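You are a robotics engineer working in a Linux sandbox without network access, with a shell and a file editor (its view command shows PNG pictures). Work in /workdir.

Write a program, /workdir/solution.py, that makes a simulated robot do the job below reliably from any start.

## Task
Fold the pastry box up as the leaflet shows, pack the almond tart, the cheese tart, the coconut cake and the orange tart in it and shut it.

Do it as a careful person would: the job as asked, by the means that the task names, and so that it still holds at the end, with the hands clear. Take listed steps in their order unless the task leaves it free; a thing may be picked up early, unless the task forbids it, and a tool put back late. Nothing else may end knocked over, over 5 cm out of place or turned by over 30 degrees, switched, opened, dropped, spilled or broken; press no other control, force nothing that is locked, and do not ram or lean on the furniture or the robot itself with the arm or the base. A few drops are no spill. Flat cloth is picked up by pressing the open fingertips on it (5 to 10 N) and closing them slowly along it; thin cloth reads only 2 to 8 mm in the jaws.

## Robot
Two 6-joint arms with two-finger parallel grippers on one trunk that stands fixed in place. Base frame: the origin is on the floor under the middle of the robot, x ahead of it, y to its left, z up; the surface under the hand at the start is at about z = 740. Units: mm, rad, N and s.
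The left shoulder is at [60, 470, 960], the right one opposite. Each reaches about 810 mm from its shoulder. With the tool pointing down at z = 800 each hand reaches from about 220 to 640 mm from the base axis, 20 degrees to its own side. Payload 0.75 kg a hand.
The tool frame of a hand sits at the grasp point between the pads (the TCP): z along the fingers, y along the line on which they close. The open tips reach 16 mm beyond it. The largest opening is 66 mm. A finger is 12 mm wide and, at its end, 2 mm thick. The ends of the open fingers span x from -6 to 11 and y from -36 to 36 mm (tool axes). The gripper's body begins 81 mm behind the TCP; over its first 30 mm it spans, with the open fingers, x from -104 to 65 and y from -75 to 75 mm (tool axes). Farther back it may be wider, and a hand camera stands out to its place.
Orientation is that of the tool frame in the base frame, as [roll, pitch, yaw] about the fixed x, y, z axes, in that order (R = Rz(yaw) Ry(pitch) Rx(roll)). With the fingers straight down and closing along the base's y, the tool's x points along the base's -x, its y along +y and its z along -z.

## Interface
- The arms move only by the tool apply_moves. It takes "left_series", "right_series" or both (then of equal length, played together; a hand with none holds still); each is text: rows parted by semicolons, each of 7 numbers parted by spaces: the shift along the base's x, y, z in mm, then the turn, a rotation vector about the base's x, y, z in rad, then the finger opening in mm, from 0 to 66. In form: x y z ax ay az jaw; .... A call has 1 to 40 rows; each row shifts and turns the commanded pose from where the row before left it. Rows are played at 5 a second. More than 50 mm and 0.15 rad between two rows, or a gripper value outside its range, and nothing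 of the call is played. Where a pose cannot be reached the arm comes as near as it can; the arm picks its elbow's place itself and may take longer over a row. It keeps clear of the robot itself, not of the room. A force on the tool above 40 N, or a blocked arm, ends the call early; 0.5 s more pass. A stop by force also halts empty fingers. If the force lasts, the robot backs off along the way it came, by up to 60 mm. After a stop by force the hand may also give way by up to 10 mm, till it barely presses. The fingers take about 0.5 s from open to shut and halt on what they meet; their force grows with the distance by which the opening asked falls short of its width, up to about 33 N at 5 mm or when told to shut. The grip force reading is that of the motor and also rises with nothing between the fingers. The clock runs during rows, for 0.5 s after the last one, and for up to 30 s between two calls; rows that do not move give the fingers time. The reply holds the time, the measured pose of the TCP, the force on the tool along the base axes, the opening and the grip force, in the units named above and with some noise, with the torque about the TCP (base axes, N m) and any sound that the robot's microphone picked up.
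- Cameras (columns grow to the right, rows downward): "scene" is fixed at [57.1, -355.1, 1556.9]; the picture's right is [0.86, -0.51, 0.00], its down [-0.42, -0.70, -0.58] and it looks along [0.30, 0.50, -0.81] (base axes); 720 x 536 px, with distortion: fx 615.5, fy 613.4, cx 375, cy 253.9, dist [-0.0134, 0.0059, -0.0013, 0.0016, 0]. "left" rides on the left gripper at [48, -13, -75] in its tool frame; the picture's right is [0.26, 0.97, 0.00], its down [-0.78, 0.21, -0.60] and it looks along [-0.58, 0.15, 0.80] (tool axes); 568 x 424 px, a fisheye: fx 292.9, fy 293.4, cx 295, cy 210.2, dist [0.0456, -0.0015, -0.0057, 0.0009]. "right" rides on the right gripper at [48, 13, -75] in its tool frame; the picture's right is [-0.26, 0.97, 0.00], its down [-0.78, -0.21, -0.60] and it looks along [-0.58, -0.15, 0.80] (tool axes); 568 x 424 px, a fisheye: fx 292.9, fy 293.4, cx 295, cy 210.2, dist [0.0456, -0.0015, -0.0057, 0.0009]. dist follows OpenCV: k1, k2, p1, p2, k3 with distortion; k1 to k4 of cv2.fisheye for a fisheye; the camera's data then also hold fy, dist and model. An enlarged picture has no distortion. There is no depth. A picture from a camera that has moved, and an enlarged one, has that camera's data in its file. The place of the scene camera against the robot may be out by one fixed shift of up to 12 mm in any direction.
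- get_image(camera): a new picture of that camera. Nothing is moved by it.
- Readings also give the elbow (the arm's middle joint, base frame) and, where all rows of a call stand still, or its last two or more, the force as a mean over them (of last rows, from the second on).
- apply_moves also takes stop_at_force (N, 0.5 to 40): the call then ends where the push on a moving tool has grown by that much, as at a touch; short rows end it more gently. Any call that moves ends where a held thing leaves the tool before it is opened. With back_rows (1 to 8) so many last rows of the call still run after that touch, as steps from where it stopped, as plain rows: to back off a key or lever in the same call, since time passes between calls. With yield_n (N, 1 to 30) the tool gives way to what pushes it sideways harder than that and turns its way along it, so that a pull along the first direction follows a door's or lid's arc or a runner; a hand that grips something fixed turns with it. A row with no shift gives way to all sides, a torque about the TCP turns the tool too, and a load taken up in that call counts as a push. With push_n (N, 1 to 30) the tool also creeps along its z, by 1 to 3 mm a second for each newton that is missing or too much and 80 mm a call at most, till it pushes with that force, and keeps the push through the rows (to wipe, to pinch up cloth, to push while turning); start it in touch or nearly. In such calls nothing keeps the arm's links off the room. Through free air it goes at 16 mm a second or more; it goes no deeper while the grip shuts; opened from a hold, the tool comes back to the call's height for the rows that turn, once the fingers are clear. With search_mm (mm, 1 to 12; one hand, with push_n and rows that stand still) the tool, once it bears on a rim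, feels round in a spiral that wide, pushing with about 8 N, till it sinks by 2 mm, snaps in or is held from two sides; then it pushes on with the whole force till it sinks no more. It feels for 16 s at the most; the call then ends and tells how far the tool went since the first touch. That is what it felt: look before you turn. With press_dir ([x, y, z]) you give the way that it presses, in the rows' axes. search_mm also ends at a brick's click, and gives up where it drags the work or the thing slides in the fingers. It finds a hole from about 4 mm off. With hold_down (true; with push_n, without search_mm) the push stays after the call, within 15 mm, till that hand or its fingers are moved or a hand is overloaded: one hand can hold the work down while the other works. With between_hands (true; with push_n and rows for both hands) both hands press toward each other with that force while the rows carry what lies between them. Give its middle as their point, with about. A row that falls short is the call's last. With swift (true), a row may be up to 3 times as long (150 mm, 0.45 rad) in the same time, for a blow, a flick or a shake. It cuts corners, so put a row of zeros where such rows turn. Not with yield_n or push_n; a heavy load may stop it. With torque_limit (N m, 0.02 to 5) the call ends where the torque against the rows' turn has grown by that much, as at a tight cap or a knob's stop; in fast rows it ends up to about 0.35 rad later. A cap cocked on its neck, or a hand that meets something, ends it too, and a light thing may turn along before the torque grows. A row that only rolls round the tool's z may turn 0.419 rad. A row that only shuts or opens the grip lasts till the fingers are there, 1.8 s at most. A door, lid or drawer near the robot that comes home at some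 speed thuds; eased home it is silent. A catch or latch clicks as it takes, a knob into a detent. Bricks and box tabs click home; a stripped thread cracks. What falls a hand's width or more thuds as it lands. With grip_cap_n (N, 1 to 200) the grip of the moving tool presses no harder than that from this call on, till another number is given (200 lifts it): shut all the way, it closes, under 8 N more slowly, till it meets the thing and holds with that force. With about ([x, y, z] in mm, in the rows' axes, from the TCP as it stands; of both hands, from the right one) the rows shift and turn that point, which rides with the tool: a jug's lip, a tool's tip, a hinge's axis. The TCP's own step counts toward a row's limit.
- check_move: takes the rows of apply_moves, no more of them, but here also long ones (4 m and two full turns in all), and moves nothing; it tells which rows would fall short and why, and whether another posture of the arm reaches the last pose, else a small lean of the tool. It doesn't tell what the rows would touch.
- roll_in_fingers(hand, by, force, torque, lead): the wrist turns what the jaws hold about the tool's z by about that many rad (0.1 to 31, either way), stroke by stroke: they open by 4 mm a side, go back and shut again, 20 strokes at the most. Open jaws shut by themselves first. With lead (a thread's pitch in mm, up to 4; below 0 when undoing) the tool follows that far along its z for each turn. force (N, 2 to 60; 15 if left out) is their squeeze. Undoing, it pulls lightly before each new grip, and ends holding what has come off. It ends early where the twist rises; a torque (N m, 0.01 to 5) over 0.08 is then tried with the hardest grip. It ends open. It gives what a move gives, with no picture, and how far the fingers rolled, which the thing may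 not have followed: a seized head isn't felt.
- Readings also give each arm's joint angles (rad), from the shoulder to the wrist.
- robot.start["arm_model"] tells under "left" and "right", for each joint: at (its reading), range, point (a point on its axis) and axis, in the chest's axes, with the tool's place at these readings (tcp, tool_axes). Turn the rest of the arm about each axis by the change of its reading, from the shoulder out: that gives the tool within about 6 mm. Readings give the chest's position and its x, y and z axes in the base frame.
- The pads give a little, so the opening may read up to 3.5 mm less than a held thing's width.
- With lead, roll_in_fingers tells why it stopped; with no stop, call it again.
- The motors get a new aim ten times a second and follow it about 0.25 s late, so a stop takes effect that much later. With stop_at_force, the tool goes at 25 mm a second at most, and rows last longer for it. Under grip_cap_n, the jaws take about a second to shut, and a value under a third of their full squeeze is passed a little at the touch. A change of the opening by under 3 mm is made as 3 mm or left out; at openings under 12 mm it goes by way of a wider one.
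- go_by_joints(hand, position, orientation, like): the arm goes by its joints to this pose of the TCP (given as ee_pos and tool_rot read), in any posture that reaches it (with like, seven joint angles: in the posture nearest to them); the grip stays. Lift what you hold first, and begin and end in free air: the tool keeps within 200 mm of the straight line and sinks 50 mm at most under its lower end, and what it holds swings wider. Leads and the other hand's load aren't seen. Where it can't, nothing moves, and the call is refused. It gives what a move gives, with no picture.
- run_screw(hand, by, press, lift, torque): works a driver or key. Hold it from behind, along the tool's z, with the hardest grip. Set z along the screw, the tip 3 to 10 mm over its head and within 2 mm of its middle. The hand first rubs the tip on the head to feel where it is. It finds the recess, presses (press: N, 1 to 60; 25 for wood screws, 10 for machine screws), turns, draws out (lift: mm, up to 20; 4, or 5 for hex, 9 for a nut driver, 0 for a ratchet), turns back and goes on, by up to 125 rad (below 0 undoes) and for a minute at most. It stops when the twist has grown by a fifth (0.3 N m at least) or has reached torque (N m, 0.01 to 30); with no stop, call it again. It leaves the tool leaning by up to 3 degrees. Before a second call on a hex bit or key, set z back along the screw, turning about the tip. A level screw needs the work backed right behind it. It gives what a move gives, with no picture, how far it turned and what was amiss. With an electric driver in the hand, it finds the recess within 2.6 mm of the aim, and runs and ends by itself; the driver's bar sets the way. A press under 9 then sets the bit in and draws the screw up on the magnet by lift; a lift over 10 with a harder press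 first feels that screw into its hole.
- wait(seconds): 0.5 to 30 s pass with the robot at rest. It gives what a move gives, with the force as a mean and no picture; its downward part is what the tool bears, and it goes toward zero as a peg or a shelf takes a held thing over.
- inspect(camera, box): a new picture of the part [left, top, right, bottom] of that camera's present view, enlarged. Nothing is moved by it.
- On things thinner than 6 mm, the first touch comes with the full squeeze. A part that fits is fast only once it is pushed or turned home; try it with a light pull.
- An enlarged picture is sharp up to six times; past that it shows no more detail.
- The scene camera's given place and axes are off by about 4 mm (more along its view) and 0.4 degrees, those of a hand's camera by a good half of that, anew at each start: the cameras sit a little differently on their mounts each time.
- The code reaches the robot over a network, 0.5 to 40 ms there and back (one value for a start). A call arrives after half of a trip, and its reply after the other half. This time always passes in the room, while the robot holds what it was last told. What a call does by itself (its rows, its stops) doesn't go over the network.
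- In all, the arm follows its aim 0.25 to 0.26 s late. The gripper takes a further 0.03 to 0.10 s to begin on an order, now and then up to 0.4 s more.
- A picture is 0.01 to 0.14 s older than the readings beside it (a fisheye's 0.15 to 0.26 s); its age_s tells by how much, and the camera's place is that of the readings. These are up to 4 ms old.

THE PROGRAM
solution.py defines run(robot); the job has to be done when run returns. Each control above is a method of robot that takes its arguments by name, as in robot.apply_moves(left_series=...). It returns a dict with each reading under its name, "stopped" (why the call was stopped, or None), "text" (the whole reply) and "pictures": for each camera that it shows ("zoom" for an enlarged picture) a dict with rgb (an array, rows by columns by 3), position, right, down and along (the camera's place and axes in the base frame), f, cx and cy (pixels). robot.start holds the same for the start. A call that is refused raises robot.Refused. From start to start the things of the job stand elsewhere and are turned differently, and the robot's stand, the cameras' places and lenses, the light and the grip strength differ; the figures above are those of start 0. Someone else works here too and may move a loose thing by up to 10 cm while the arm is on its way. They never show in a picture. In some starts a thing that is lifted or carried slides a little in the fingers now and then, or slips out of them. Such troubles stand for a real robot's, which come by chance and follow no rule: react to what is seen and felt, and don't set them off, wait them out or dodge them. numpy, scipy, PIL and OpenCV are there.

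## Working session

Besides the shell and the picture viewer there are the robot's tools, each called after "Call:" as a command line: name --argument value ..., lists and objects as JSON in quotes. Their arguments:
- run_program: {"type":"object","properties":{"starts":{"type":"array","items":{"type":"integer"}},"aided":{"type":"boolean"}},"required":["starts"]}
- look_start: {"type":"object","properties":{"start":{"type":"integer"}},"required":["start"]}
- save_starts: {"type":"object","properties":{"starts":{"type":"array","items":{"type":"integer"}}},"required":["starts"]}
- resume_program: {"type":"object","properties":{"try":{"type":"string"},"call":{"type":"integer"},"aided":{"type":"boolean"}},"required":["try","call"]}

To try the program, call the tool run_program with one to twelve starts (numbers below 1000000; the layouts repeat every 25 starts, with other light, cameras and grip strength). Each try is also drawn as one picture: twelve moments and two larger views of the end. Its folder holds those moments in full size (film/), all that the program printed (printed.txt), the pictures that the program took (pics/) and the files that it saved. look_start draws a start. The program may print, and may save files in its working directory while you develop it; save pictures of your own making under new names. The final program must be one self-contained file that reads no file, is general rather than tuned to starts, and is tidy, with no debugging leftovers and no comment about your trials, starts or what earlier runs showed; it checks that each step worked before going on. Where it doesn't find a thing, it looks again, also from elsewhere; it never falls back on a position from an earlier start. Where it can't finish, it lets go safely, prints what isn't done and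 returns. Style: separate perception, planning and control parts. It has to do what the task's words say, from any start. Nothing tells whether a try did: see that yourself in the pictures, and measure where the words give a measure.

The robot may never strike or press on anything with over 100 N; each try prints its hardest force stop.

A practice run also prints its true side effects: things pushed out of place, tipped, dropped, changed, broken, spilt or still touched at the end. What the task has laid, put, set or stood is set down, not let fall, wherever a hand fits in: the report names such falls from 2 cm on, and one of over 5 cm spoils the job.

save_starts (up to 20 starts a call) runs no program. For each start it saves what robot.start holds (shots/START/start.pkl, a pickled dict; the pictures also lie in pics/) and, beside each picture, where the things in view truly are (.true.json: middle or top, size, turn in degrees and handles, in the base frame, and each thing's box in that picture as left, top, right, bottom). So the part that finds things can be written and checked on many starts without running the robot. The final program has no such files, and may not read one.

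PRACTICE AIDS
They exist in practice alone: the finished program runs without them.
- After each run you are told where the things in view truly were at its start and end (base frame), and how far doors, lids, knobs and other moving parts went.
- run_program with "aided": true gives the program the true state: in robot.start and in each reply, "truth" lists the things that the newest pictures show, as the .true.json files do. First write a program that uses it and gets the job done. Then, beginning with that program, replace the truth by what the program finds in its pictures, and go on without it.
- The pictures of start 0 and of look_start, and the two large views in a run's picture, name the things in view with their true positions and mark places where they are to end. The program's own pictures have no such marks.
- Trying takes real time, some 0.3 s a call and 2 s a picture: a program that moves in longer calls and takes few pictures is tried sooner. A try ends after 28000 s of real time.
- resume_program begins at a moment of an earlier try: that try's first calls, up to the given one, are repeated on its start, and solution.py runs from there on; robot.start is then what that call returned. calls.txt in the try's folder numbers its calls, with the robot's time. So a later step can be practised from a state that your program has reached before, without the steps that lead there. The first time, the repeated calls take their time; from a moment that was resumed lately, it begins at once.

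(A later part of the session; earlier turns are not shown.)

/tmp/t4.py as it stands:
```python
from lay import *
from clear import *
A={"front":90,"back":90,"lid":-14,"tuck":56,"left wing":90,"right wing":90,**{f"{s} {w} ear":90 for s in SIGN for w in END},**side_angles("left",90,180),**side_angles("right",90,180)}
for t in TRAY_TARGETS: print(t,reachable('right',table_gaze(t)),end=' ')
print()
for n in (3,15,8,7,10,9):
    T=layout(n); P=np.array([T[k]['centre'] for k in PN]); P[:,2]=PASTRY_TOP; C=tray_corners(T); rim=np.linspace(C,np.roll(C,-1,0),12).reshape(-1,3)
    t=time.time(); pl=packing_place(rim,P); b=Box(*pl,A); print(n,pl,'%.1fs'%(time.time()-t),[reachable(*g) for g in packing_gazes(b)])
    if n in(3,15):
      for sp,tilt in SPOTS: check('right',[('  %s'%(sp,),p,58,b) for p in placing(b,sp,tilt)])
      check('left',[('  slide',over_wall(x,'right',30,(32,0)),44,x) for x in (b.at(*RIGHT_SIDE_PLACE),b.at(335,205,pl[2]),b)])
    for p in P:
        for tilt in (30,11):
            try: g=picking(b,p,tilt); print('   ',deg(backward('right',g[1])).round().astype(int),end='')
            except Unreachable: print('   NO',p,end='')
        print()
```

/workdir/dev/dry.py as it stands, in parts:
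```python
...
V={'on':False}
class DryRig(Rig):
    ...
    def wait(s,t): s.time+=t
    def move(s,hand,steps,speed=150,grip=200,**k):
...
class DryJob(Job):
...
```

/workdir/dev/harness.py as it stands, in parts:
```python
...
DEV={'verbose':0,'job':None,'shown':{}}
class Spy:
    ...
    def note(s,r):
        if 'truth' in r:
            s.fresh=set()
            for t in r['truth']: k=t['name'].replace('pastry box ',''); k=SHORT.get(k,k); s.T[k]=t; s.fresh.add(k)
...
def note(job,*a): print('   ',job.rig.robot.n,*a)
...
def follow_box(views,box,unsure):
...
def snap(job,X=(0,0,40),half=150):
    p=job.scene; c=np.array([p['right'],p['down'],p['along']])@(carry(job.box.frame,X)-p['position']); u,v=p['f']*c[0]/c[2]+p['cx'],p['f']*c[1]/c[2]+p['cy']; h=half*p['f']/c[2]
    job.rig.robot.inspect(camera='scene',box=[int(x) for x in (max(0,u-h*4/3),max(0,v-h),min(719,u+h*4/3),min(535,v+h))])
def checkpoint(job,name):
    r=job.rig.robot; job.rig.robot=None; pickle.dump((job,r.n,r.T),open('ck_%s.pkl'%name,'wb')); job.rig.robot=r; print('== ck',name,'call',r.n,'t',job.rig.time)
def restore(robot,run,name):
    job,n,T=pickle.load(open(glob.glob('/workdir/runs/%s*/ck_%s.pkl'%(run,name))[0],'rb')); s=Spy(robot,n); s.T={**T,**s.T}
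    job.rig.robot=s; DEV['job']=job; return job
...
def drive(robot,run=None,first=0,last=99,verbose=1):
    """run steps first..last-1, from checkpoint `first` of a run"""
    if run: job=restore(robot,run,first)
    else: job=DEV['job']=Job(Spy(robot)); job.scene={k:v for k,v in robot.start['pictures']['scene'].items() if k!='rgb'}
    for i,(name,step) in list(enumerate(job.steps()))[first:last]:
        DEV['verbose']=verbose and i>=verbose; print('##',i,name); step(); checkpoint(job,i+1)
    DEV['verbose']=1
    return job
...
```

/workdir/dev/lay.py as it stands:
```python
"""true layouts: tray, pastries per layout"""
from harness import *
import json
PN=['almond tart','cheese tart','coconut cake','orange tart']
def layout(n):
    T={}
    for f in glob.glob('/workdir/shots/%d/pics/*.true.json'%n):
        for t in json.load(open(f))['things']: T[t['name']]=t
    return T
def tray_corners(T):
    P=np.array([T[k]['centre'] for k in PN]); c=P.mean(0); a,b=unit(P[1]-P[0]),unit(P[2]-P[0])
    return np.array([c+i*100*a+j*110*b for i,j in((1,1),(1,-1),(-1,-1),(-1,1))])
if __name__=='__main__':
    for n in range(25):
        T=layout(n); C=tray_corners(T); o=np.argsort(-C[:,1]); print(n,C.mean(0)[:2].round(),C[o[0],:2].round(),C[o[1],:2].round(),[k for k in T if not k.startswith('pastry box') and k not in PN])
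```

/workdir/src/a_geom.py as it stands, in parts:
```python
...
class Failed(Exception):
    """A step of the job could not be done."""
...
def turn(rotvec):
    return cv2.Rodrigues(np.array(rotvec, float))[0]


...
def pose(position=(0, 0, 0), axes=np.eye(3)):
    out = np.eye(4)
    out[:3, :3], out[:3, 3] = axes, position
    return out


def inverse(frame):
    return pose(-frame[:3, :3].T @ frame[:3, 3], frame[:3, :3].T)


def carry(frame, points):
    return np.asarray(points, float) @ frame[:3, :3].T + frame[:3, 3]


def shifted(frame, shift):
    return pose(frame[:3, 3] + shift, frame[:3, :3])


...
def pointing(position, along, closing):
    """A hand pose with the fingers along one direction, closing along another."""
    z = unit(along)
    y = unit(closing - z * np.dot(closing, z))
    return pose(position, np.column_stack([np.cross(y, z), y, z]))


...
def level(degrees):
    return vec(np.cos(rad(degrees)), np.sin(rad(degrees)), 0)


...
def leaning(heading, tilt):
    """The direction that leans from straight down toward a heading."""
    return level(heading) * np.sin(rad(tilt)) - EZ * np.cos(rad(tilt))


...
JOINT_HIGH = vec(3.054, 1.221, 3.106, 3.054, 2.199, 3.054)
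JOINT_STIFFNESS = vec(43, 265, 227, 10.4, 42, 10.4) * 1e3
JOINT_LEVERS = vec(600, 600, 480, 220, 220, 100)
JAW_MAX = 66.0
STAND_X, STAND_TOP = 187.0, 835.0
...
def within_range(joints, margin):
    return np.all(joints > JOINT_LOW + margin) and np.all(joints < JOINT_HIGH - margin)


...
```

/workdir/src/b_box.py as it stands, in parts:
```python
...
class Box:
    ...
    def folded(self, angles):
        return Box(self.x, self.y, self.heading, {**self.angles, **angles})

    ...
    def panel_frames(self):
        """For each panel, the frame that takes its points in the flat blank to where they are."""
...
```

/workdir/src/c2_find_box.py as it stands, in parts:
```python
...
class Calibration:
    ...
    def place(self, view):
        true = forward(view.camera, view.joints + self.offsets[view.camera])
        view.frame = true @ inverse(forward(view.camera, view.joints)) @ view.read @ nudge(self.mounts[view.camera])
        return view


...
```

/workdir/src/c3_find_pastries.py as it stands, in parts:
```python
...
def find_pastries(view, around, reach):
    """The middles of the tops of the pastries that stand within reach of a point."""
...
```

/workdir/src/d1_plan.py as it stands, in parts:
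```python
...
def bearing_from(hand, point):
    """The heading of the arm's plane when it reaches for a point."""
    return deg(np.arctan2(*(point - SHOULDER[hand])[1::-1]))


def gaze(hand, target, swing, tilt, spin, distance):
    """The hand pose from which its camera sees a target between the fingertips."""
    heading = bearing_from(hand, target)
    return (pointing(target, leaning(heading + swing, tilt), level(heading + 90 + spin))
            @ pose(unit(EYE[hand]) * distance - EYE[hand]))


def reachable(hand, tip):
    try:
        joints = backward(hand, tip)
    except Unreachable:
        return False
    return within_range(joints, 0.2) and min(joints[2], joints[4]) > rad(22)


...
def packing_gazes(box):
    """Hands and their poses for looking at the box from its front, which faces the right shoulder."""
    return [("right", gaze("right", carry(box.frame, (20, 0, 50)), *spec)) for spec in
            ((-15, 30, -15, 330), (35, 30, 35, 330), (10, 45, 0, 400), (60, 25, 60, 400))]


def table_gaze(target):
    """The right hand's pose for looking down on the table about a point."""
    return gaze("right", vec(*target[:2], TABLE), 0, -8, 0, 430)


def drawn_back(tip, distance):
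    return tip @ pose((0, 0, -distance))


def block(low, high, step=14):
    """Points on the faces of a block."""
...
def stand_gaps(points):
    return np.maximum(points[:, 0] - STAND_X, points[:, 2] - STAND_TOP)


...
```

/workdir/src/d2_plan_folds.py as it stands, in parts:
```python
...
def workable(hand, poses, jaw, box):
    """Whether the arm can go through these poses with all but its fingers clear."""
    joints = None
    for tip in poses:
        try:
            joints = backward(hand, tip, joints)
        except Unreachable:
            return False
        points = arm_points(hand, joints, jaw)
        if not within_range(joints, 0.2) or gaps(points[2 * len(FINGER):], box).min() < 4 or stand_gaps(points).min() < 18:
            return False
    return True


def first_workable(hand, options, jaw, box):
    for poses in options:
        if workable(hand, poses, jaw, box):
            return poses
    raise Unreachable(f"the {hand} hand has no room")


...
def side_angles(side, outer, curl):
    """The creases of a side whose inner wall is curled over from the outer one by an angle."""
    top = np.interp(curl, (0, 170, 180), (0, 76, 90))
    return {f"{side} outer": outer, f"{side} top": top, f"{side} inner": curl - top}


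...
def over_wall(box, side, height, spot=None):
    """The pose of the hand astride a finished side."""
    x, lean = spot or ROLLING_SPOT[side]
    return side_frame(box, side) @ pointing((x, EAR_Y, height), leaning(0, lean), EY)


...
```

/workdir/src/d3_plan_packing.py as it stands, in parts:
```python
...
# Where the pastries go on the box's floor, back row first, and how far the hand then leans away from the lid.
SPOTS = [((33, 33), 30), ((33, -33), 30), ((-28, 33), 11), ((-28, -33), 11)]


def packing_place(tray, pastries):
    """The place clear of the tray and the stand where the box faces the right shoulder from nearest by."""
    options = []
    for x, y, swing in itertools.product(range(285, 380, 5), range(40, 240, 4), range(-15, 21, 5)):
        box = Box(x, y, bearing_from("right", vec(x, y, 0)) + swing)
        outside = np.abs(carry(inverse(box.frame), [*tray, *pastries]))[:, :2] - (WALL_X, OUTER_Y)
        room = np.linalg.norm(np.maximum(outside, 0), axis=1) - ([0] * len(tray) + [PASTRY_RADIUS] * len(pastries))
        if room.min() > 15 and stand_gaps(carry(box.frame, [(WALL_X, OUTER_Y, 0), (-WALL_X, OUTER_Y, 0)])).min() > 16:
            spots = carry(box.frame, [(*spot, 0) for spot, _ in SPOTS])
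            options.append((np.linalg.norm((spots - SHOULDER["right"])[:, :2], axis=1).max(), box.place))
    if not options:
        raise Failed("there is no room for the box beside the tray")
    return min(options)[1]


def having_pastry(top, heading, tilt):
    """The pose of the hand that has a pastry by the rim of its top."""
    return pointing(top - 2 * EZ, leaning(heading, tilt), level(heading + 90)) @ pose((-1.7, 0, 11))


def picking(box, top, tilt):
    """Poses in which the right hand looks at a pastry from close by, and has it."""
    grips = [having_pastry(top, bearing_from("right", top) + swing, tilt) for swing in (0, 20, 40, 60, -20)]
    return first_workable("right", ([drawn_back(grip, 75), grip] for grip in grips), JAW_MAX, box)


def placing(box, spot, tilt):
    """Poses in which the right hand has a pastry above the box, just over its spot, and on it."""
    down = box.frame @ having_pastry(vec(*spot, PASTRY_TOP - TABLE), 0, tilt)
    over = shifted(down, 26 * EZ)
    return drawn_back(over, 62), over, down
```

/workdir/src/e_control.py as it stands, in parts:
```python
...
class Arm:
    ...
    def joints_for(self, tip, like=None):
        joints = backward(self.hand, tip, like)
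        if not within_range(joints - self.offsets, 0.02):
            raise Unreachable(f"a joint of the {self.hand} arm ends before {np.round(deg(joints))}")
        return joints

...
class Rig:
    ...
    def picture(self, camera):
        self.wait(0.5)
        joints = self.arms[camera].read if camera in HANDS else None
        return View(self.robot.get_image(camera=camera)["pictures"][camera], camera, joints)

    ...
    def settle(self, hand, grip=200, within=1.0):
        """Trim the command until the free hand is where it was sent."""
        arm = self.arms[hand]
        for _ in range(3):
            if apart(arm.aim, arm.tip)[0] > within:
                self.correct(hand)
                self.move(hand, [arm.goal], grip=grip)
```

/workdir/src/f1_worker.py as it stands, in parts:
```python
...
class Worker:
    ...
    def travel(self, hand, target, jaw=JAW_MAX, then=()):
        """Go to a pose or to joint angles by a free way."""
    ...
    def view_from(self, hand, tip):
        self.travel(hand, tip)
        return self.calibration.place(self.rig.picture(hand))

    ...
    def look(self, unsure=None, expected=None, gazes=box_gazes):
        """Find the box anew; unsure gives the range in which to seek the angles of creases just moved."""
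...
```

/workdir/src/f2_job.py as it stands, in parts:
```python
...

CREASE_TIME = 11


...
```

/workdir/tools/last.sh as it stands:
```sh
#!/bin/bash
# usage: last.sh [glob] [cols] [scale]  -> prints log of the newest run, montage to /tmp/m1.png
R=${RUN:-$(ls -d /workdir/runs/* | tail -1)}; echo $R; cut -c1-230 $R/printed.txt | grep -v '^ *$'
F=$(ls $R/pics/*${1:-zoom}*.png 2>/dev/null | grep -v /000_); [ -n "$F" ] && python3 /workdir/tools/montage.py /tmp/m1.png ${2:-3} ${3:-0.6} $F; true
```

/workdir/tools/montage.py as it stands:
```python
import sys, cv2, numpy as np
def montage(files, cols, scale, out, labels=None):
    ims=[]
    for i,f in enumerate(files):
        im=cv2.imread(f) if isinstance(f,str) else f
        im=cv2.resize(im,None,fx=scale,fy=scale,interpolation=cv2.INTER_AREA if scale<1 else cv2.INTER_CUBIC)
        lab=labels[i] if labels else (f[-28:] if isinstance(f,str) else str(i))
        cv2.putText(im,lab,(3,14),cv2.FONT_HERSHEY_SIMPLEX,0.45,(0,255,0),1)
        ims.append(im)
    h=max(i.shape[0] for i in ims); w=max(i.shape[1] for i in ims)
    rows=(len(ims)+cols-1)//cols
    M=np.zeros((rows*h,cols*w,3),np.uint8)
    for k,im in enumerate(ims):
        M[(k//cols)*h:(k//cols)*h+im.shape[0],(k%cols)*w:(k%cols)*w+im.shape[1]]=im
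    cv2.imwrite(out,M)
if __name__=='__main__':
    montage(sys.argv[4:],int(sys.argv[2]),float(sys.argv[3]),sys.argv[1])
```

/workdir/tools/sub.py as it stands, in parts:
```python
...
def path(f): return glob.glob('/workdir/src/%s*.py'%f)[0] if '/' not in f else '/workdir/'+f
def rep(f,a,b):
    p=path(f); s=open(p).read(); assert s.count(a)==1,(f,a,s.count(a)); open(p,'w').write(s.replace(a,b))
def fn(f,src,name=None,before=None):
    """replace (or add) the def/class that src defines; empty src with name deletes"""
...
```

```bash
cd /workdir; cat > /tmp/e.py <<'E'
from sub import *
rep('d3','SPOTS = [((33, 33), 30), ((33, -33), 30), ((-28, 33), 11), ((-28, -33), 11)]','SPOTS = [((32, -31), 30), ((32, 32), 30), ((-26, -31), 15), ((-26, 32), 15)]\nSLIDING_SPOT = (36, 0)')
fn('d3','''
def packing_place(tray, pastries):
    """The place beside the tray where the box faces the right shoulder with most room and reach to spare."""
    origin = Box(0, 0, 0)
    tips = [("right", placing(origin, *spot)[-1]) for spot in SPOTS] + [("left", over_wall(origin, "right", 30, SLIDING_SPOT))]
    wrists = np.array([carry(tip @ inverse(TCP_TO_TIP), -WRIST_TO_TCP * EZ) for _, tip in tips])
    shoulders = [SHOULDER[hand] for hand, _ in tips]
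    bulk = np.vstack([carry(tip, HAND_BODY[hand]) for hand, tip in tips] + [block((-WALL_X, 0, TABLE), (WALL_X, OUTER_Y, TABLE))])
    things = np.vstack([tray, *(top + SPOKES * PASTRY_RADIUS for top in pastries)])

    def spare(place):
        frame = pose((*place[:2], 0), turn(EZ * rad(place[2])))
        room = (np.abs(carry(inverse(frame), things))[:, :2] - (WALL_X, OUTER_Y)).max(1).min() - 4
        reach = FULL_SPAN - np.linalg.norm(carry(frame, wrists) - shoulders, axis=1).max()
        return min(room, reach, stand_gaps(carry(frame, bulk)).min())

    return max(((x, y, bearing_from("right", vec(x, y, 0)) + swing) for x, y, swing
                in itertools.product(range(290, 360, 4), range(50, 200, 3), range(0, 26, 5))), key=spare)
''')
fn('d3','''
def picking(box, top, tilt):
    """Poses in which the right hand looks at a pastry from close by, and has it."""
    grips = (having_pastry(top, bearing_from("right", top) + swing, tilt + change)
             for change in (0, -8, 8, -16, 16) for swing in (0, 20, -20, 40, -40, 60, -60, 90, 120, 140))
    return first_workable("right", ([drawn_back(grip, 75), grip] for grip in grips if reachable("right", grip)), JAW_MAX, box)
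''')
rep('a_','JAW_MAX = 66.0','JAW_MAX, FULL_SPAN = 66.0, 594.0')
rep('d1','return within_range(joints, 0.2) and min(joints[2], joints[4]) > rad(22)','return within_range(joints, 0.1) and min(joints[2], joints[4]) > rad(20)')
rep('d2','if not within_range(joints, 0.2) or','if not within_range(joints, JOINT_MARGIN) or')
rep('a_','JOINT_STIFFNESS =','JOINT_MARGIN = vec(0.1, 0.08, 0.2, 0.2, 0.2, 0.2)\nJOINT_STIFFNESS =')
rep('d1','within_range(joints, 0.1) and','within_range(joints, JOINT_MARGIN) and')
rep('d1','(10, 45, 0, 400)','(10, 20, 0, 400)')
fn('d1','''
def table_gaze(target):
    """The right hand's pose for looking down on the table about a point."""
    for tilt in (-8, 4, 16, 28):
        tip = gaze("right", vec(*target[:2], TABLE), 0, tilt, 0, 430)
        if reachable("right", tip):
            break
    return tip
''')
E
tools/py /tmp/e.py; sed -i 's/for n in (3,15,8,7,10,9)/for n in range(25)/; s/(32,0))/SLIDING_SPOT)/; s/; print(.   .,deg(backward(.right.,g\[1\])).round().astype(int),end=..)//; s/^        print()/        pass/' /tmp/t4.py; sed -i "s/print(n,pl,'%.1fs'%(time.time()-t),\[reachable(\*g) for g in packing_gazes(b)\])/print(n,np.round(pl),'%.1fs'%(time.time()-t),all(reachable(*g) for g in packing_gazes(b)),end='\\\\n' if n in(3,15) else '; ')/; s/'   NO',p,/'   NO',p,tilt,/" /tmp/t4.py; tools/py /tmp/t4.py | cut -c1-700
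```

```text
(420, -180) True (330, -120) True (520, -120) True (340, -290) True (520, -290) True (420, 20) True 
0 [326.  74.  89.] 0.4s True; 1 [318.  86.  90.] 0.4s True; 2 [326.  74.  89.] 0.4s True; 3 [326.  74.  89.] 0.4s True
  (32, -31) [ 56  45  66  22  45 -45]  d405/tuck 8
  (32, -31) [ 58  56  56  22  44 -43]  d405/tuck 6 f/right wing 8 f/right top 9 f/right inner 9 d405/lid 10
  (32, -31) [ 58  59  55  23  42 -45]  f/right inner -0 f/right top 0 f/right outer 2 f/right front ear 2 d405/lid 4 f/floor 7 cube/front 8 f/right back ear 10
  (32, 32) [ 63  39  78  21  38 -40]  d405/tuck 8
  (32, 32) [ 64  50  69  21  36 -39]  d405/tuck 6 f/left top 8 f/left inner 8 f/left wing 9 d405/lid 10
  (32, 32) [ 64  52  68  22  33 -41]  f/left inner -1 f/left top 0 f/left outer 1 f/left front ear 2 d405/lid 4 f/floor 7 cube/front 8 f/left back ear 9
  (-26, -31) [ 57  45  62   9  61 -36]  
  (-26, -31) [ 58  53  59   9  56 -36]  
  (-26, -31) [ 58  55  59  10  53 -36]  f/right inner 3 f/right top 3 f/front 3 f/right front ear 6 f/floor 7 f/right outer 8
  (-26, 32) [ 63  38  74   8  55 -30]  
  (-26, 32) [ 64  46  71   8  49 -30]  
  (-26, 32) [ 64  49  71   9  46 -31]  f/left inner 2 f/left top 3 f/front 3 f/left front ear 5 f/left outer 7 f/floor 7
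  slide [ 29  29 106   0  46  12]  cube/right wing 8
  slide [ 40  38  88   0  54 -51]  cube/right wing 8
  slide [ 51  55  55   0  71 -40]  cube/right wing 8
4 [318.  86.  90.] 0.4s True; 5 [334. 101.  69.] 0.4s True; 6 [310.  98.  91.] 0.4s True; 7 [310. 107.  87.] 0.4s True; 8 [306. 107.  92.] 0.4s True; 9 [326.  74.  89.] 0.4s True; 10 [326.  74.  89.] 0.4s True; 11 [330.  86.  84.] 0.5s True; 12 [326.  89.  85.] 0.5s True; 13 [326.  74.  89.] 0.4s True; 14 [326.  74.  89.] 0.4s True; 15 [298. 116.  93.] 0.4s True
  (32, -31) [ 61  52  54  20  50 -42]  d405/tuck 8
  (32, -31) [ 62  64  39  19  52 -39]  d405/tuck 6 f/right wing 8 f/right top 9 f/right inner 9 d405/lid 10
  (32, -31) [ 62  67  39  20  49 -40] LIMIT f/right inner -0 f/right top 0 f/right outer 2 f/right front ear 2 d405/lid 4 f/floor 7 cube/front 8 f/right back ear 10
  (32, 32) [ 67  44  68  19  42 -38]  d405/tuck 8
  (32, 32) [ 68  55  57  18  42 -36]  d405/tuck 6 f/left top 8 f/left inner 8 f/left wing 9 d405/lid 10
  (32, 32) [ 68  58  57  19  39 -37]  f/left inner -1 f/left top 0 f/left outer 1 f/left front ear 2 d405/lid 4 rail/stand 4 f/floor 7 cube/front 8 f/left back ear 9
  (-26, -31) [ 61  52  49   8  67 -34]  
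  (-26, -31) [ 62  60  44   9  63 -34]  
  (-26, -31) [ 62  62  44   9  61 -34]  f/right inner 3 f/right top 3 f/front 3 f/right front ear 6 f/floor 7 f/right outer 8
  (-26, 32) [ 67  44  64   8  59 -29]  
  (-26, 32) [ 68  52  60   8  55 -29]  
  (-26, 32) [ 68  54  60   8  52 -30]  f/left inner 2 f/left top 3 f/front 3 f/left front ear 5 rail/stand 6 f/left outer 7 f/floor 7
  slide [ 29  29 106   0  46  12]  cube/right wing 8
  slide [ 39  38  88   0  54 -48]  cube/right wing 8
  slide [ 50  44  77   0  60 -37]  cube/right wing 8
16 [326.  74.  89.] 0.4s True; 17 [314.  95.  91.] 0.4s True; 18 [326.  74.  89.] 0.4s True; 19 [326.  74.  89.] 0.4s True; 20 [326.  74.  89.] 0.5s True; 21 [326.  74.  89.] 0.5s True; 22 [326.  74.  89.] 0.4s True; 23 [326.  74.  89.] 0.4s True; 24 [326.  74.  89.] 0.4s True; 
```

```bash
cd /workdir; cat > /tmp/e.py <<'E'
from sub import *
rep('f2','CREASE_TIME = 11','CREASE_TIME = 11\nPASTRY_GRIP = 3.5')
fn('f2','''
    def pick_up(self, top, tilt):
        """Look at a pastry from close by, and lift it with a light grip."""
        for _ in range(3):
            seen = find_pastries(self.view_from("right", picking(self.box, top, tilt)[0]), top, 30)
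            if not seen:
                raise Failed("a pastry is no longer where it was")
            top, moved = seen[0], np.linalg.norm(seen[0] - top)
            note(self, "pastry", top, moved, {k[:3]: t["centre"] for k, t in self.rig.robot.T.items() if "tart" in k or "cake" in k})
            if moved < 12:
                break
        above, grip = picking(self.box, top, tilt)
        self.rig.move("right", [drawn_back(grip, 22)], 100)
        self.rig.settle("right", within=1.5)
        self.rig.move("right", [grip], 50)
        self.rig.settle("right", within=1.5)
        self.rig.move("right", [0, 0], grip=PASTRY_GRIP)
        self.rig.move("right", [shifted(grip, 25 * EZ), shifted(above, 30 * EZ)], 80, PASTRY_GRIP, carrying=True)
''',before='steps')
E
tools/py /tmp/e.py; cat > solution.py <<'E'
import sys; sys.path.insert(0,'/workdir/dev')
from harness import *
def tarts(job): print('     ',{k[:3]:(carry(inverse(job.box.frame),t['centre']).round().tolist(),t.get('tilt')) for k,t in job.rig.robot.T.items() if ('tart' in k or 'cake' in k) and k in job.rig.robot.fresh})
@guarded
def run(robot):
    job=drive(robot,'061',13); rig=job.rig
    P=sorted(job.pastries,key=lambda p:-np.linalg.norm(p-SHOULDER['right']))
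    for top,(spot,tilt) in zip(P,SPOTS):
        job.pick_up(top,tilt)
        above,over,down=placing(job.box,spot,tilt)
        rig.move('right',[job.right.joints_for(shifted(drawn_back(above,40),-70*job.box.frame[:3,0]))],150,PASTRY_GRIP,True)
        v=job.calibration.place(rig.picture('right')); follow_box([v],job.box,{})
        rig.move('right',[above],100,PASTRY_GRIP,True); rig.settle('right',PASTRY_GRIP,1.5)
        v=job.calibration.place(rig.picture('right')); follow_box([v],job.box,{}); tarts(job)
        rig.move('right',[over,down],60,PASTRY_GRIP,True); tarts(job)
        rig.move('right',[job.right.opening+6],60,PASTRY_GRIP)
        rig.move('right',[over,above,shifted(drawn_back(above,40),-70*job.box.frame[:3,0])],100); tarts(job)
    job.look(gazes=packing_gazes)
    checkpoint(job,15)
E
```

```text
(no output)
```

Call:
resume_program --try "061_start3" --call 386 --aided true

```text
start 3: the program ran to its end; ended at 955 s after 118 calls; force stops 0; side effects: none; picture: runs/062_start3/film.png
truly, at the start (base frame, mm): pastry box middle [356.0, 138.0, 741.0], turned -75.0 degrees; almond tart middle [341.0, -297.0, 755.0], turned 82.0 degrees; pastry box inside top [360.0, 139.0, 743.0], turned -75.0 degrees; cheese tart middle [430.0, -310.0, 755.0], turned 122.0 degrees; coconut cake middle [355.0, -198.0, 755.0], turned 162.0 degrees; orange tart middle [444.0, -211.0, 755.0], turned -158.0 degrees; small baking tray middle [392.0, -254.0, 745.0], turned -8.0 degrees; red staff t-shirt middle [438.0, -487.0, 784.0], its own corners (two of the hem, then the upper outer ends) [[429.0, -393.0, 744.0], [457.0, -497.0, 742.0], [308.0, -406.0, 752.0], [497.0, -417.0, 741.0]], the middle of its top edge [405.0, -598.0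, 745.0], 12% lying open; pastry box right front ear middle [293.0, -3.0, 741.0], turned to -0.0 degrees (shut 90.0, open 0.0); pastry box front wall middle [262.0, 113.0, 741.0], turned to 0.0 degrees (shut 90.0, open 0.0); pastry box right outer wall middle [387.0, 18.0, 741.0], turned to 0.0 degrees (shut 90.0, open 0.0); pastry box right wall top middle [396.0, -15.0, 741.0], turned to 0.0 degrees (shut 90.0, open 0.0); pastry box right inner wall middle [404.0, -47.0, 741.0], turned to 0.0 degrees (shut 90.0, open 0.0); pastry box right back ear middle [479.0, 46.0, 741.0], turned to 0.0 degrees (shut 90.0, open 0.0); pastry box left front ear middle [233.0, 229.0, 741.0], turned to -0.0 degrees (shut 90.0, open 0.0); pastry box back wall middle [450.0, 162.0, 741.0], turned to -0.0 degrees (shut 90.0, open 0.0)
truly, at the end (base frame, mm): pastry box middle [327.0, 74.0, 741.0], turned -2.0 degrees; almond tart middle [296.0, 46.0, 754.0], turned 100.0 degrees; pastry box inside top [327.0, 78.0, 743.0], turned -2.0 degrees; cheese tart middle [296.0, 107.0, 754.0], turned 146.0 degrees; coconut cake middle [453.0, -208.0, 755.0], turned 160.0 degrees; orange tart middle [360.0, 109.0, 754.0], turned -145.0 degrees; pastry box front wall middle [325.0, 7.0, 772.0], turned to 90.4 degrees (shut 90.0, open 0.0); pastry box right wall top middle [417.0, 71.0, 803.0], turned to 80.3 degrees (shut 90.0, open 0.0); pastry box left wall top middle [237.0, 76.0, 802.0], turned to 93.5 degrees (shut 90.0, open 0.0); pastry box right inner wall middle [413.0, 71.0, 774.0], turned to 98.9 degrees (shut 90.0, open 0.0); small baking tray middle [392.0, -254.0, 745.0], turned -8.0 degrees; pastry box right outer wall middle [420.0, 71.0, 772.0], turned to 89.6 degrees (shut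 90.0, open 0.0); pastry box right lid wing middle [410.0, 134.0, 873.0], turned to 92.5 degrees (shut 90.0, open 0.0); pastry box left inner wall middle [240.0, 76.0, 772.0], turned to 85.8 degrees (shut 90.0, open 0.0); pastry box left outer wall middle [233.0, 76.0, 772.0], turned to 89.6 degrees (shut 90.0, open 0.0); pastry box tuck flap middle [329.0, 157.0, 949.0], turned to 54.0 degrees (shut 90.0, open 0.0)
truly, parts that move: pastry box right front ear turns from 90 (shut) to 0 (open) degrees: -0 at the start, -0 to 89.6 on the way, 89.6 at the end; pastry box front wall turns from 90 (shut) to 0 (open) degrees: 0 at the start, 0 to 91 on the way, 90.4 at the end; pastry box right outer wall turns from 90 (shut) to 0 (open) degrees: 0 at the start, 0 to 89.9 on the way, 89.6 at the end; pastry box right wall top turns from 90 (shut) to 0 (open) degrees: 0 at the start, 0 to 80.4 on the way, 80.3 at the end; pastry box right inner wall turns from 90 (shut) to 0 (open) degrees: 0 at the start, 0 to 99.9 on the way, 98.9 at the end; pastry box right back ear turns from 90 (shut) to 0 (open) degrees: 0 at the start, 0 to 89.6 on the way, 89.6 at the end; pastry box left front ear turns from 90 (shut) to 0 (open) degrees: -0 at the start, -0 to 89.6 on the way, 89.6 at the end; pastry box back wall turns from 90 (shut) to 0 (open) degrees: -0 at the start, -0 to 90.4 on the way, 89.4 at the end
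```

```bash
cd /workdir; tools/last.sh right 4 0.5
```

```text
/workdir/runs/062_start3
## 13 bringing the box to the tray
  394 l [-29 -93 29] e[3 -3 -1] F5 j43.6 box=(369,207,741,165,0) F=90.6 B=89.3 lid=-14.3 tuck=55.7 LF=89.6 RF=89.6 LB=89.6 RB=89.6 Lo=89.6 Lt=93.5 Li=85.8 Ro=89.6 Rt=80.1 Ri=99.2 Lw=87.7 Rw=92.6
  395 l [-29 -92 28] e[3 -2 -2] F11 j43.6 
  396 l [-30 -91 29] e[2 -1 -1] F10 j43.6 
  397 l [-31 -90 31] e[1 -0 1] F11 j8.5 
  398 l [-86 148 33] e[2 1 2] F20 j8.5 box=(328,74,743,89,1)
  399 l [-34 -89 106] e[-2 1 5] F8 j30.4 box=(328,74,741,89,0)
  406 LOOK 0.81 [326.   71.6  88.9] [328.  74.  89.] F=90 B=90 lid=-16(-14) tuck=52(56) LF=90 RF=90 LB=90 RB=90 Lo=90 Lt=90(94) Li=90(86) Ro=90 Rt=90(80) Ri=90(99) Lw=86(88) Rw=92 0.5s
== ck 14 call 406 t 827.7
    409 pastry [ 442.7 -213.6  764. ] 3.000779427370554 {'alm': [341.0, -297.0, 755.0], 'che': [430.0, -310.0, 755.0], 'coc': [355.0, -198.0, 755.0], 'ora': [444.0, -211.0, 755.0]}
  410 r [-287 -122 36] e[-1 -1 4] F10 j65.5 
  411 r [-287 -122 33] e[0 -1 1] F10 j65.5 
  412 r [-276 -126 13] e[-0 -2 0] F11 j65.5 
  413 r [-276 -127 13] e[-0 -3 -0] F3 j65.5 
  414 r [-275 -126 13] e[1 -2 -0] F4 j65.5 
  415 r [-275 -125 13] e[1 -1 -1] F5 j65.5 
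  416 r [-275 -124 12] e[1 0 -1] F6 j48.4 
  417 r [-312 -108 106] e[1 6 -3] F13 j47.4 
  418 r [-83 -25 127] e[-1 6 -1] F13 j47.4 
  420 LOOK 0.65 [325.7  71.   88.7] [328.  74.  89.] F=91 B=91(89) lid=-16(-14) tuck=53(56) LF=90 RF=90 LB=90 RB=90 Lo=90 Lt=90(94) Li=90(86) Ro=90 Rt=90(80) Ri=90(99) Lw=86(88) Rw=93 0.3s
  421 r [5 -24 91] e[-3 7 -2] F18 j47.4 
  422 r [8 -29 92] e[0 2 -1] F17 j47.4 
  423 r [7 -32 91] e[-1 -1 -2] F17 j47.4 
  424 r [10 -32 94] e[2 -1 1] F5 j47.4 
  426 LOOK 0.58 [325.4  69.2  88.4] [328.  74.  89.] F=90 B=89 lid=-15 tuck=51(56) LF=90 RF=90 LB=90 RB=90 Lo=90 Lt=90(94) Li=90(86) Ro=90 Rt=90(80) Ri=90(99) Lw=86(88) Rw=92 1.3s
      {'alm': ([-368.0, -22.0, 15.0], 0), 'che': ([-380.0, -111.0, 15.0], 0), 'coc': ([-269.0, -34.0, 15.0], 0), 'ora': ([6.0, -35.0, 97.0], 1)}
  427 r [42 -33 15] e[3 -2 1] F14 j47.4 
      {'alm': ([-368.0, -22.0, 15.0], 0), 'che': ([-380.0, -111.0, 15.0], 0), 'coc': ([-269.0, -34.0, 15.0], 0), 'ora': ([39.0, -35.0, 18.0], 1)}
  428 r [43 -32 15] e[4 -1 2] F8 j53.5 box=(330,74,741,89,0)
  429 r [-81 -33 127] e[1 -2 -0] F17 j53.4 tuck=54.0
      {'alm': ([-368.0, -22.0, 15.0], 0), 'che': ([-380.0, -111.0, 15.0], 0), 'coc': ([-269.0, -34.0, 15.0], 0), 'ora': ([39.0, -35.0, 14.0], 0)}
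    432 pastry [ 428.3 -312.1  764. ] 2.8618992158382515 {'alm': [341.0, -297.0, 755.0], 'che': [430.0, -310.0, 755.0], 'coc': [355.0, -198.0, 755.0], 'ora': [362.0, 110.0, 754.0]}
  433 r [-387 -110 37] e[-2 -2 4] F9 j63.4 
  434 r [-385 -109 34] e[0 -1 2] F8 j63.4 
  435 r [-385 -109 33] e[0 -1 0] F9 j63.4 
  436 r [-376 -114 11] e[-1 -1 -2] F9 j63.4 
  437 r [-375 -115 12] e[0 -2 -1] F2 j63.4 
  438 r [-375 -114 11] e[0 -1 -2] F4 j63.4 
  439 r [-376 -113 11] e[-0 -0 -2] F9 j63.4 
  440 r [-376 -110 10] e[-1 3 -4] F4 j47.5 
  441 r [-407 -91 106] e[2 6 -2] F12 j47.5 
  442 r [-84 39 126] e[-2 7 -2] F12 j47.5 
  444 LOOK 0.69 [326.9  71.   89.2] [330.  74.  89.] F=91 B=90 lid=-15 tuck=52(54) LF=90 RF=90 LB=90 RB=90 Lo=90 Lt=90(94) Li=90(86) Ro=90 Rt=90(80) Ri=90(99) Lw=85(88) Rw=92 0.2s
  445 r [5 36 91] e[-3 4 -2] F15 j47.5 
  446 r [8 34 93] e[0 2 0] F6 j47.5 
  447 r [8 33 94] e[0 1 0] F8 j47.5 
  449 LOOK 0.54 [326.5  80.   89.6] [330.  74.  89.] F=89 B=90 lid=-14 tuck=50(54) LF=90 RF=90 LB=90 RB=90 Lo=90 Lt=90(94) Li=90(86) Ro=90 Rt=90(80) Ri=90(99) Lw=86(88) Rw=94(92) 1.2s
      {'alm': ([-368.0, -22.0, 15.0], 0), 'che': ([5.0, 31.0, 98.0], 1), 'coc': ([-269.0, -34.0, 15.0], 0), 'ora': ([39.0, -35.0, 14.0], 0)}
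  450 r [38 32 12] e[-1 0 -2] F15 j47.5 
      {'alm': ([-368.0, -22.0, 15.0], 0), 'che': ([35.0, 30.0, 17.0], 1), 'coc': ([-269.0, -34.0, 15.0], 0), 'ora': ([39.0, -35.0, 14.0], 0)}
  451 r [40 32 13] e[1 0 -0] F15 j53.5 box=(327,74,741,88,0)
  452 r [-84 33 127] e[-2 1 -1] F15 j53.5 
      {'alm': ([-368.0, -22.0, 15.0], 0), 'che': ([35.0, 31.0, 14.0], 0), 'coc': ([-269.0, -34.0, 15.0], 0), 'ora': ([38.0, -33.0, 14.0], 0)}
    455 pastry [ 353. -200.  764.] 1.5003209809207056 {'alm': [341.0, -297.0, 755.0], 'che': [296.0, 107.0, 754.0], 'coc': [355.0, -198.0, 755.0], 'ora': [360.0, 109.0, 754.0]}
  456 r [-273 -33 35] e[-0 -1 2] F9 j63.4 
  457 r [-272 -33 34] e[-0 -1 1] F7 j63.4 
  458 r [-271 -33 34] e[1 -2 1] F9 j63.4 
  459 r [-271 -33 33] e[1 -1 0] F8 j63.4 
  460 r [-268 -34 12] e[-1 0 1] F9 j63.4 
  461 r [-265 -36 13] e[2 -1 1] F4 j0.0 
  462 r [-286 -27 111] e[-1 -1 -3] F8 j0.0 
  463 r [-118 -29 133] e[-1 2 -3] F13 j0.0 
  465 LOOK 0.60 [323.5  70.8  88.7] [327.  74.  88.] F=91 B=93(89) lid=-16(-14) tuck=52(54) LF=90 RF=90 LB=90 RB=90 Lo=90 Lt=90(94) Li=90(86) Ro=90 Rt=90(80) Ri=90(99) Lw=85(88) Rw=92 1.3s
  466 r [-39 -31 93] e[-1 -0 -4] F18 j0.0 
  467 r [-38 -30 94] e[-0 1 -4] F8 j0.0 
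  468 r [-37 -30 94] e[0 1 -3] F10 j0.0 
  469 r [-38 -32 94] e[-0 -1 -3] F9 j0.0 
  471 LOOK 0.62 [323.7  71.5  88.7] [327.  74.  88.] F=90 B=89 lid=-15 tuck=52(54) LF=90 RF=90 LB=90 RB=90 Lo=90 Lt=90(94) Li=90(86) Ro=90 Rt=90(80) Ri=90(99) Lw=87 Rw=92 0.2s
      {'alm': ([-368.0, -22.0, 15.0], 0), 'che': ([35.0, 31.0, 14.0], 0), 'coc': ([-277.0, -132.0, 15.0], 0), 'ora': ([38.0, -33.0, 14.0], 0)}
  472 r [-21 -30 17] e[1 1 5] F5 j0.0 
      {'alm': ([-368.0, -22.0, 15.0], 0), 'che': ([35.0, 31.0, 14.0], 0), 'coc': ([-277.0, -132.0, 15.0], 0), 'ora': ([38.0, -33.0, 14.0], 0)}
  473 r [-21 -30 17] e[1 1 5] F4 j6.0 
  474 r [-119 -30 142] e[-1 1 6] F18 j6.0 
      {'alm': ([-368.0, -22.0, 15.0], 0), 'che': ([35.0, 31.0, 14.0], 0), 'coc': ([-277.0, -132.0, 15.0], 0), 'ora': ([38.0, -33.0, 14.0], 0)}
    477 pastry [ 339.7 -299.   764. ] 2.10370057907142 {'alm': [341.0, -297.0, 755.0], 'che': [296.0, 107.0, 754.0], 'coc': [453.0, -208.0, 755.0], 'ora': [360.0, 109.0, 754.0]}
  478 r [-371 -26 38] e[1 -5 5] F9 j65.7 
  479 r [-368 -28 37] e[4 -7 4] F6 j65.7 
  480 r [-370 -22 34] e[1 -2 1] F3 j65.7 
  481 r [-371 -20 33] e[0 0 -1] F6 j65.7 
  482 r [-369 -17 9] e[-3 5 -3] F8 j65.7 
  483 r [-368 -19 9] e[-2 3 -3] F9 j65.7 
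  484 r [-367 -21 10] e[-1 1 -2] F6 j65.7 
  485 r [-366 -21 11] e[0 1 -1] F5 j65.7 
  486 r [-366 -22 12] e[0 -0 -0] F2 j45.9 
  487 r [-382 -14 114] e[2 2 -1] F9 j45.9 
  488 r [-120 37 135] e[-2 5 -1] F13 j45.9 
  490 LOOK 0.72 [323.6  71.5  88.4] [327.  74.  88.] F=90 B=90 lid=-15 tuck=52(54) LF=90 RF=90 LB=90 RB=90 Lo=90 Lt=90(94) Li=90(86) Ro=90 Rt=90(80) Ri=90(99) Lw=86(88) Rw=93 0.2s
  491 r [-39 36 96] e[-2 4 -1] F15 j45.9 
  492 r [-37 34 98] e[0 2 0] F13 j45.9 
  493 r [-37 33 98] e[1 1 0] F5 j45.9 
  495 LOOK 0.63 [323.7  72.3  88.2] [327.  74.  88.] F=90 B=91(89) lid=-15 tuck=52(54) LF=90 RF=90 LB=90 RB=90 Lo=90 Lt=90(94) Li=90(86) Ro=90 Rt=90(80) Ri=90(99) Lw=86(88) Rw=92 0.2s
      {'alm': ([-39.0, 30.0, 101.0], 0), 'che': ([35.0, 31.0, 14.0], 0), 'coc': ([-277.0, -132.0, 15.0], 0), 'ora': ([38.0, -33.0, 14.0], 0)}
  496 r [-24 31 10] e[-3 -1 -2] F8 j45.9 
      {'alm': ([-27.0, 29.0, 14.0], 1), 'che': ([35.0, 31.0, 14.0], 0), 'coc': ([-277.0, -132.0, 15.0], 0), 'ora': ([38.0, -33.0, 14.0], 0)}
  497 r [-24 31 10] e[-2 -1 -2] F5 j51.9 
  498 r [-119 31 139] e[-1 -1 2] F16 j51.9 
      {'alm': ([-26.0, 29.0, 14.0], 0), 'che': ([35.0, 31.0, 14.0], 0), 'coc': ([-277.0, -132.0, 15.0], 0), 'ora': ([38.0, -33.0, 14.0], 0)}
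  504 LOOK 0.77 [324.8  71.1  88.8] [327.  74.  88.] F=90 B=90 lid=-16(-14) tuck=51(54) LF=90 RF=90 LB=90 RB=90 Lo=90 Lt=90(94) Li=90(86) Ro=90 Rt=90(80) Ri=90(99) Lw=86(88) Rw=93 0.5s
== ck 15 call 504 t 954.5
```

```bash
cd /workdir; cat > /tmp/e.py <<'E'
from sub import *
fn('d3','''
def lid_press(box, angle):
    """The pose of the shut left fingers that push the lid down to an angle from behind."""
    point = carry(box.folded({"lid": angle}).panel_frames()["lid"], (LID_X + 76, 22, -2))
    return pointing(point, leaning(box.heading + 170, 42), level(box.heading - 100))
''')
fn('d3','''
def tuck_press(box, angle):
    """The pose of the shut right fingers that push the tuck under to an angle."""
    point = carry(box.folded({"tuck": angle}).panel_frames()["tuck"], (TUCK_X + 38, -18, -2))
    return pointing(point, leaning(box.heading, 42), level(box.heading + 90))
''')
fn('f2','''
    def shut(self):
        """Bring the lid down with one hand while the other steers the tuck inside the front wall."""
        def lower(*angles):
            self.rig.move("left", [lid_press(self.box, angle) for angle in angles], 50)
            self.rig.settle("left", within=1.5)
            self.box = self.box.folded({"lid": angles[-1]})
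            snap(self, (0, 0, 80), 150)

        start = self.box.angles["lid"] - 14
        self.travel("left", drawn_back(lid_press(self.box, start), 50), 0, then=[lid_press(self.box, start)])
        lower(*np.linspace(start, 59, 7))
        way = [tuck_press(self.box, angle) for angle in np.linspace(self.box.angles["tuck"] - 25, 113, 7)]
        self.travel("right", drawn_back(way[0], 50), 0, then=way[:1])
        self.rig.settle("right", within=2)
        self.rig.move("right", way[1:], 60)
        self.rig.settle("right", within=2)
        lower(65, 71)
        self.rig.move("right", [drawn_back(way[-1], 80)], 80)
        self.box = self.box.folded({"tuck": 90})
        lower(81, 92)
        self.rig.wait(CREASE_TIME)
        self.rig.move("left", [shifted(self.left.aim, 60 * EZ)], 60)
''',before='steps')
E
tools/py /tmp/e.py; cat > /tmp/t5.py <<'E'
from dry import *
A={"front":90,"back":90,"lid":-14,"tuck":56,"left wing":90,"right wing":90,**{f"{s} {w} ear":90 for s in SIGN for w in END},**side_angles("left",90,180),**side_angles("right",90,180)}
H.snap=lambda *a:None
j=DryJob((326,74,89)); j.box=j.box.folded(A); V['on']=True; j.shut()
E
tools/py /tmp/t5.py; cat > solution.py <<'E'
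import sys; sys.path.insert(0,'/workdir/dev')
from harness import *
@guarded
def run(robot):
    job=restore(robot,'062',15); DEV['verbose']=1
    job.shut(); job.rig.wait(20)
    job.travel('left',PARKED['left'])
    job.look({'lid':(40,96)},{'lid':90},gazes=packing_gazes); job.rig.wait(30); snap(job); checkpoint(job,16)
E
```

```text
   travel l 23 [  29    9  128   60   47 -116]  
   lower l 13 [  43   20  115   65   39 -109] rail/lid -1 rail/tuck -1 f/lid -1 rail/left wing 2 
   travel r 19 [ 49  25 101  54  32 -82]  
   shut r 6 [ 51  33  96  58  29 -85] f/tuck -1  ARMS 26
   lower l 2 [  44   23  114   67   38 -111] f/lid -1  ARMS 16
   shut r 5 [ 47  20 104  53  34 -82] f/tuck 2 f/lid 4  ARMS 30
   lower l 4 [  44   27  114   72   36 -117] f/lid -1 
   shut l 6 [  44   19  112   61   40 -102] f/lid 7 
```

Call:
resume_program --try "062_start3" --call 504 --aided true

```text
start 3: the program ran to its end; ended at 1056 s after 29 calls; force stops 0; side effects: none; picture: runs/063_start3/film.png
truly, at the start (base frame, mm): pastry box middle [356.0, 138.0, 741.0], turned -75.0 degrees; almond tart middle [341.0, -297.0, 755.0], turned 82.0 degrees; pastry box inside top [360.0, 139.0, 743.0], turned -75.0 degrees; cheese tart middle [430.0, -310.0, 755.0], turned 122.0 degrees; coconut cake middle [355.0, -198.0, 755.0], turned 162.0 degrees; orange tart middle [444.0, -211.0, 755.0], turned -158.0 degrees; small baking tray middle [392.0, -254.0, 745.0], turned -8.0 degrees; red staff t-shirt middle [438.0, -487.0, 784.0], its own corners (two of the hem, then the upper outer ends) [[429.0, -393.0, 744.0], [457.0, -497.0, 742.0], [308.0, -406.0, 752.0], [497.0, -417.0, 741.0]], the middle of its top edge [405.0, -598.0, 745.0], 12% lying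 open; pastry box right front ear middle [293.0, -3.0, 741.0], turned to -0.0 degrees (shut 90.0, open 0.0); pastry box front wall middle [262.0, 113.0, 741.0], turned to 0.0 degrees (shut 90.0, open 0.0); pastry box right outer wall middle [387.0, 18.0, 741.0], turned to 0.0 degrees (shut 90.0, open 0.0); pastry box right wall top middle [396.0, -15.0, 741.0], turned to 0.0 degrees (shut 90.0, open 0.0); pastry box right inner wall middle [404.0, -47.0, 741.0], turned to 0.0 degrees (shut 90.0, open 0.0); pastry box right back ear middle [479.0, 46.0, 741.0], turned to 0.0 degrees (shut 90.0, open 0.0); pastry box left front ear middle [233.0, 229.0, 741.0], turned to -0.0 degrees (shut 90.0, open 0.0); pastry box back wall middle [450.0, 162.0, 741.0], turned to -0.0 degrees (shut 90.0, open 0.0)
truly, at the end (base frame, mm): pastry box middle [324.0, -21.0, 741.0], turned 7.0 degrees; almond tart middle [293.0, -43.0, 754.0], turned 102.0 degrees; pastry box inside top [324.0, -17.0, 743.0], turned 7.0 degrees; cheese tart middle [288.0, 14.0, 754.0], turned 151.0 degrees; coconut cake middle [453.0, -208.0, 755.0], turned 160.0 degrees; orange tart middle [351.0, 21.0, 754.0], turned -136.0 degrees; pastry box tuck flap middle [317.0, 48.0, 950.0], turned to 54.0 degrees (shut 90.0, open 0.0); pastry box front wall middle [332.0, -87.0, 772.0], turned to 90.4 degrees (shut 90.0, open 0.0); pastry box right lid wing middle [399.0, 42.0, 872.0], turned to 92.1 degrees (shut 90.0, open 0.0); pastry box left lid wing middle [236.0, 24.0, 872.0], turned to 87.2 degrees (shut 90.0, open 0.0); pastry box lid middle [316.0, 55.0, 866.0], turned to -11.4 degrees (shut 90.0, open 0.0); pastry box left wall top middle [235.0, -31.0, 802.0], turned to 93.5 degrees (shut 90.0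, open 0.0); pastry box right wall top middle [414.0, -11.0, 803.0], turned to 80.3 degrees (shut 90.0, open 0.0); pastry box left front ear middle [239.0, -68.0, 771.0], turned to 89.6 degrees (shut 90.0, open 0.0); pastry box right inner wall middle [410.0, -11.0, 774.0], turned to 98.9 degrees (shut 90.0, open 0.0); pastry box left inner wall middle [239.0, -31.0, 772.0], turned to 85.8 degrees (shut 90.0, open 0.0)
truly, parts that move: pastry box right front ear turns from 90 (shut) to 0 (open) degrees: -0 at the start, -0 to 89.6 on the way, 89.6 at the end; pastry box front wall turns from 90 (shut) to 0 (open) degrees: 0 at the start, 0 to 90.6 on the way, 90.4 at the end; pastry box right outer wall turns from 90 (shut) to 0 (open) degrees: 0 at the start, 0 to 89.9 on the way, 89.6 at the end; pastry box right wall top turns from 90 (shut) to 0 (open) degrees: 0 at the start, 0 to 80.4 on the way, 80.3 at the end; pastry box right inner wall turns from 90 (shut) to 0 (open) degrees: 0 at the start, 0 to 99.9 on the way, 98.9 at the end; pastry box right back ear turns from 90 (shut) to 0 (open) degrees: 0 at the start, 0 to 0 on the way, 0 at the end; pastry box left front ear turns from 90 (shut) to 0 (open) degrees: -0 at the start, -0 to 89.6 on the way, 89.6 at the end; pastry box back wall turns from 90 (shut) to 0 (open) degrees: -0 at the start, -0 to 91.3 on the way, 91.1 at the end
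```

```bash
cd /workdir; tools/last.sh zoom 2 0.7
```

```text
/workdir/runs/063_start3
  506 l [5 23 104] e[3 1 0] F11 j0.0 box=(322,1,741,95,0) F=90.4 B=91.3 lid=-9.7 tuck=54.0 LF=89.6 RF=89.6 LB=89.6 RB=89.6 Lo=89.6 Lt=93.5 Li=85.8 Ro=89.6 Rt=80.3 Ri=98.9 Lw=87.2 Rw=92.1
  507 l [2 21 104] e[0 -1 -0] F11 j0.0 box=(323,-2,741,95,0)
  510 r [-80 -21 138] e[3 -3 3] F5 j0.0 
  511 r [-79 -20 137] e[3 -2 2] F3 j0.0 
  512 r [-82 -18 133] e[1 -0 -2] F5 j0.0 
  513 r [-59 -16 89] e[-6 2 -2] F12 j0.0 
  514 r [-55 -18 90] e[-2 -0 -1] F11 j0.0 
  515 l [-3 22 90] e[2 0 -0] F10 j0.0 box=(323,-6,741,95,0)
  516 l [-5 20 90] e[-0 -2 -0] F11 j0.0 
  517 l [-5 22 89] e[-0 0 -1] F9 j0.0 box=(323,-8,741,95,0)
  519 r [-106 -16 149] e[1 2 -2] F15 j0.0 
  520 l [-10 23 63] e[-0 1 0] F9 j0.0 lid=-11.2
  522 wait l [-11 22 63] e[-1 -0 -0] F5 j0.0 
  523 l [-9 24 123] e[1 2 -0] F9 j0.0 box=(324,-18,741,96,0)
  524 wait l [-12 23 128] e[-2 1 5] F5 j0.0 box=(324,-20,741,97,0)
  531 LOOK 0.60 [321.3 -22.3  96.8] [324. -21.  97.] F=89(90) B=91 lid=91(-11) tuck=90(54) LF=90 RF=90 LB=90 RB=90 Lo=90 Lt=90(94) Li=90(86) Ro=90 Rt=90(80) Ri=90(99) Lw=86 Rw=93 3.0s
  532 wait l [540 -82 349] e[5 -1 3] F1 j65.7 
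== ck 16 call 533 t 1056.1
```

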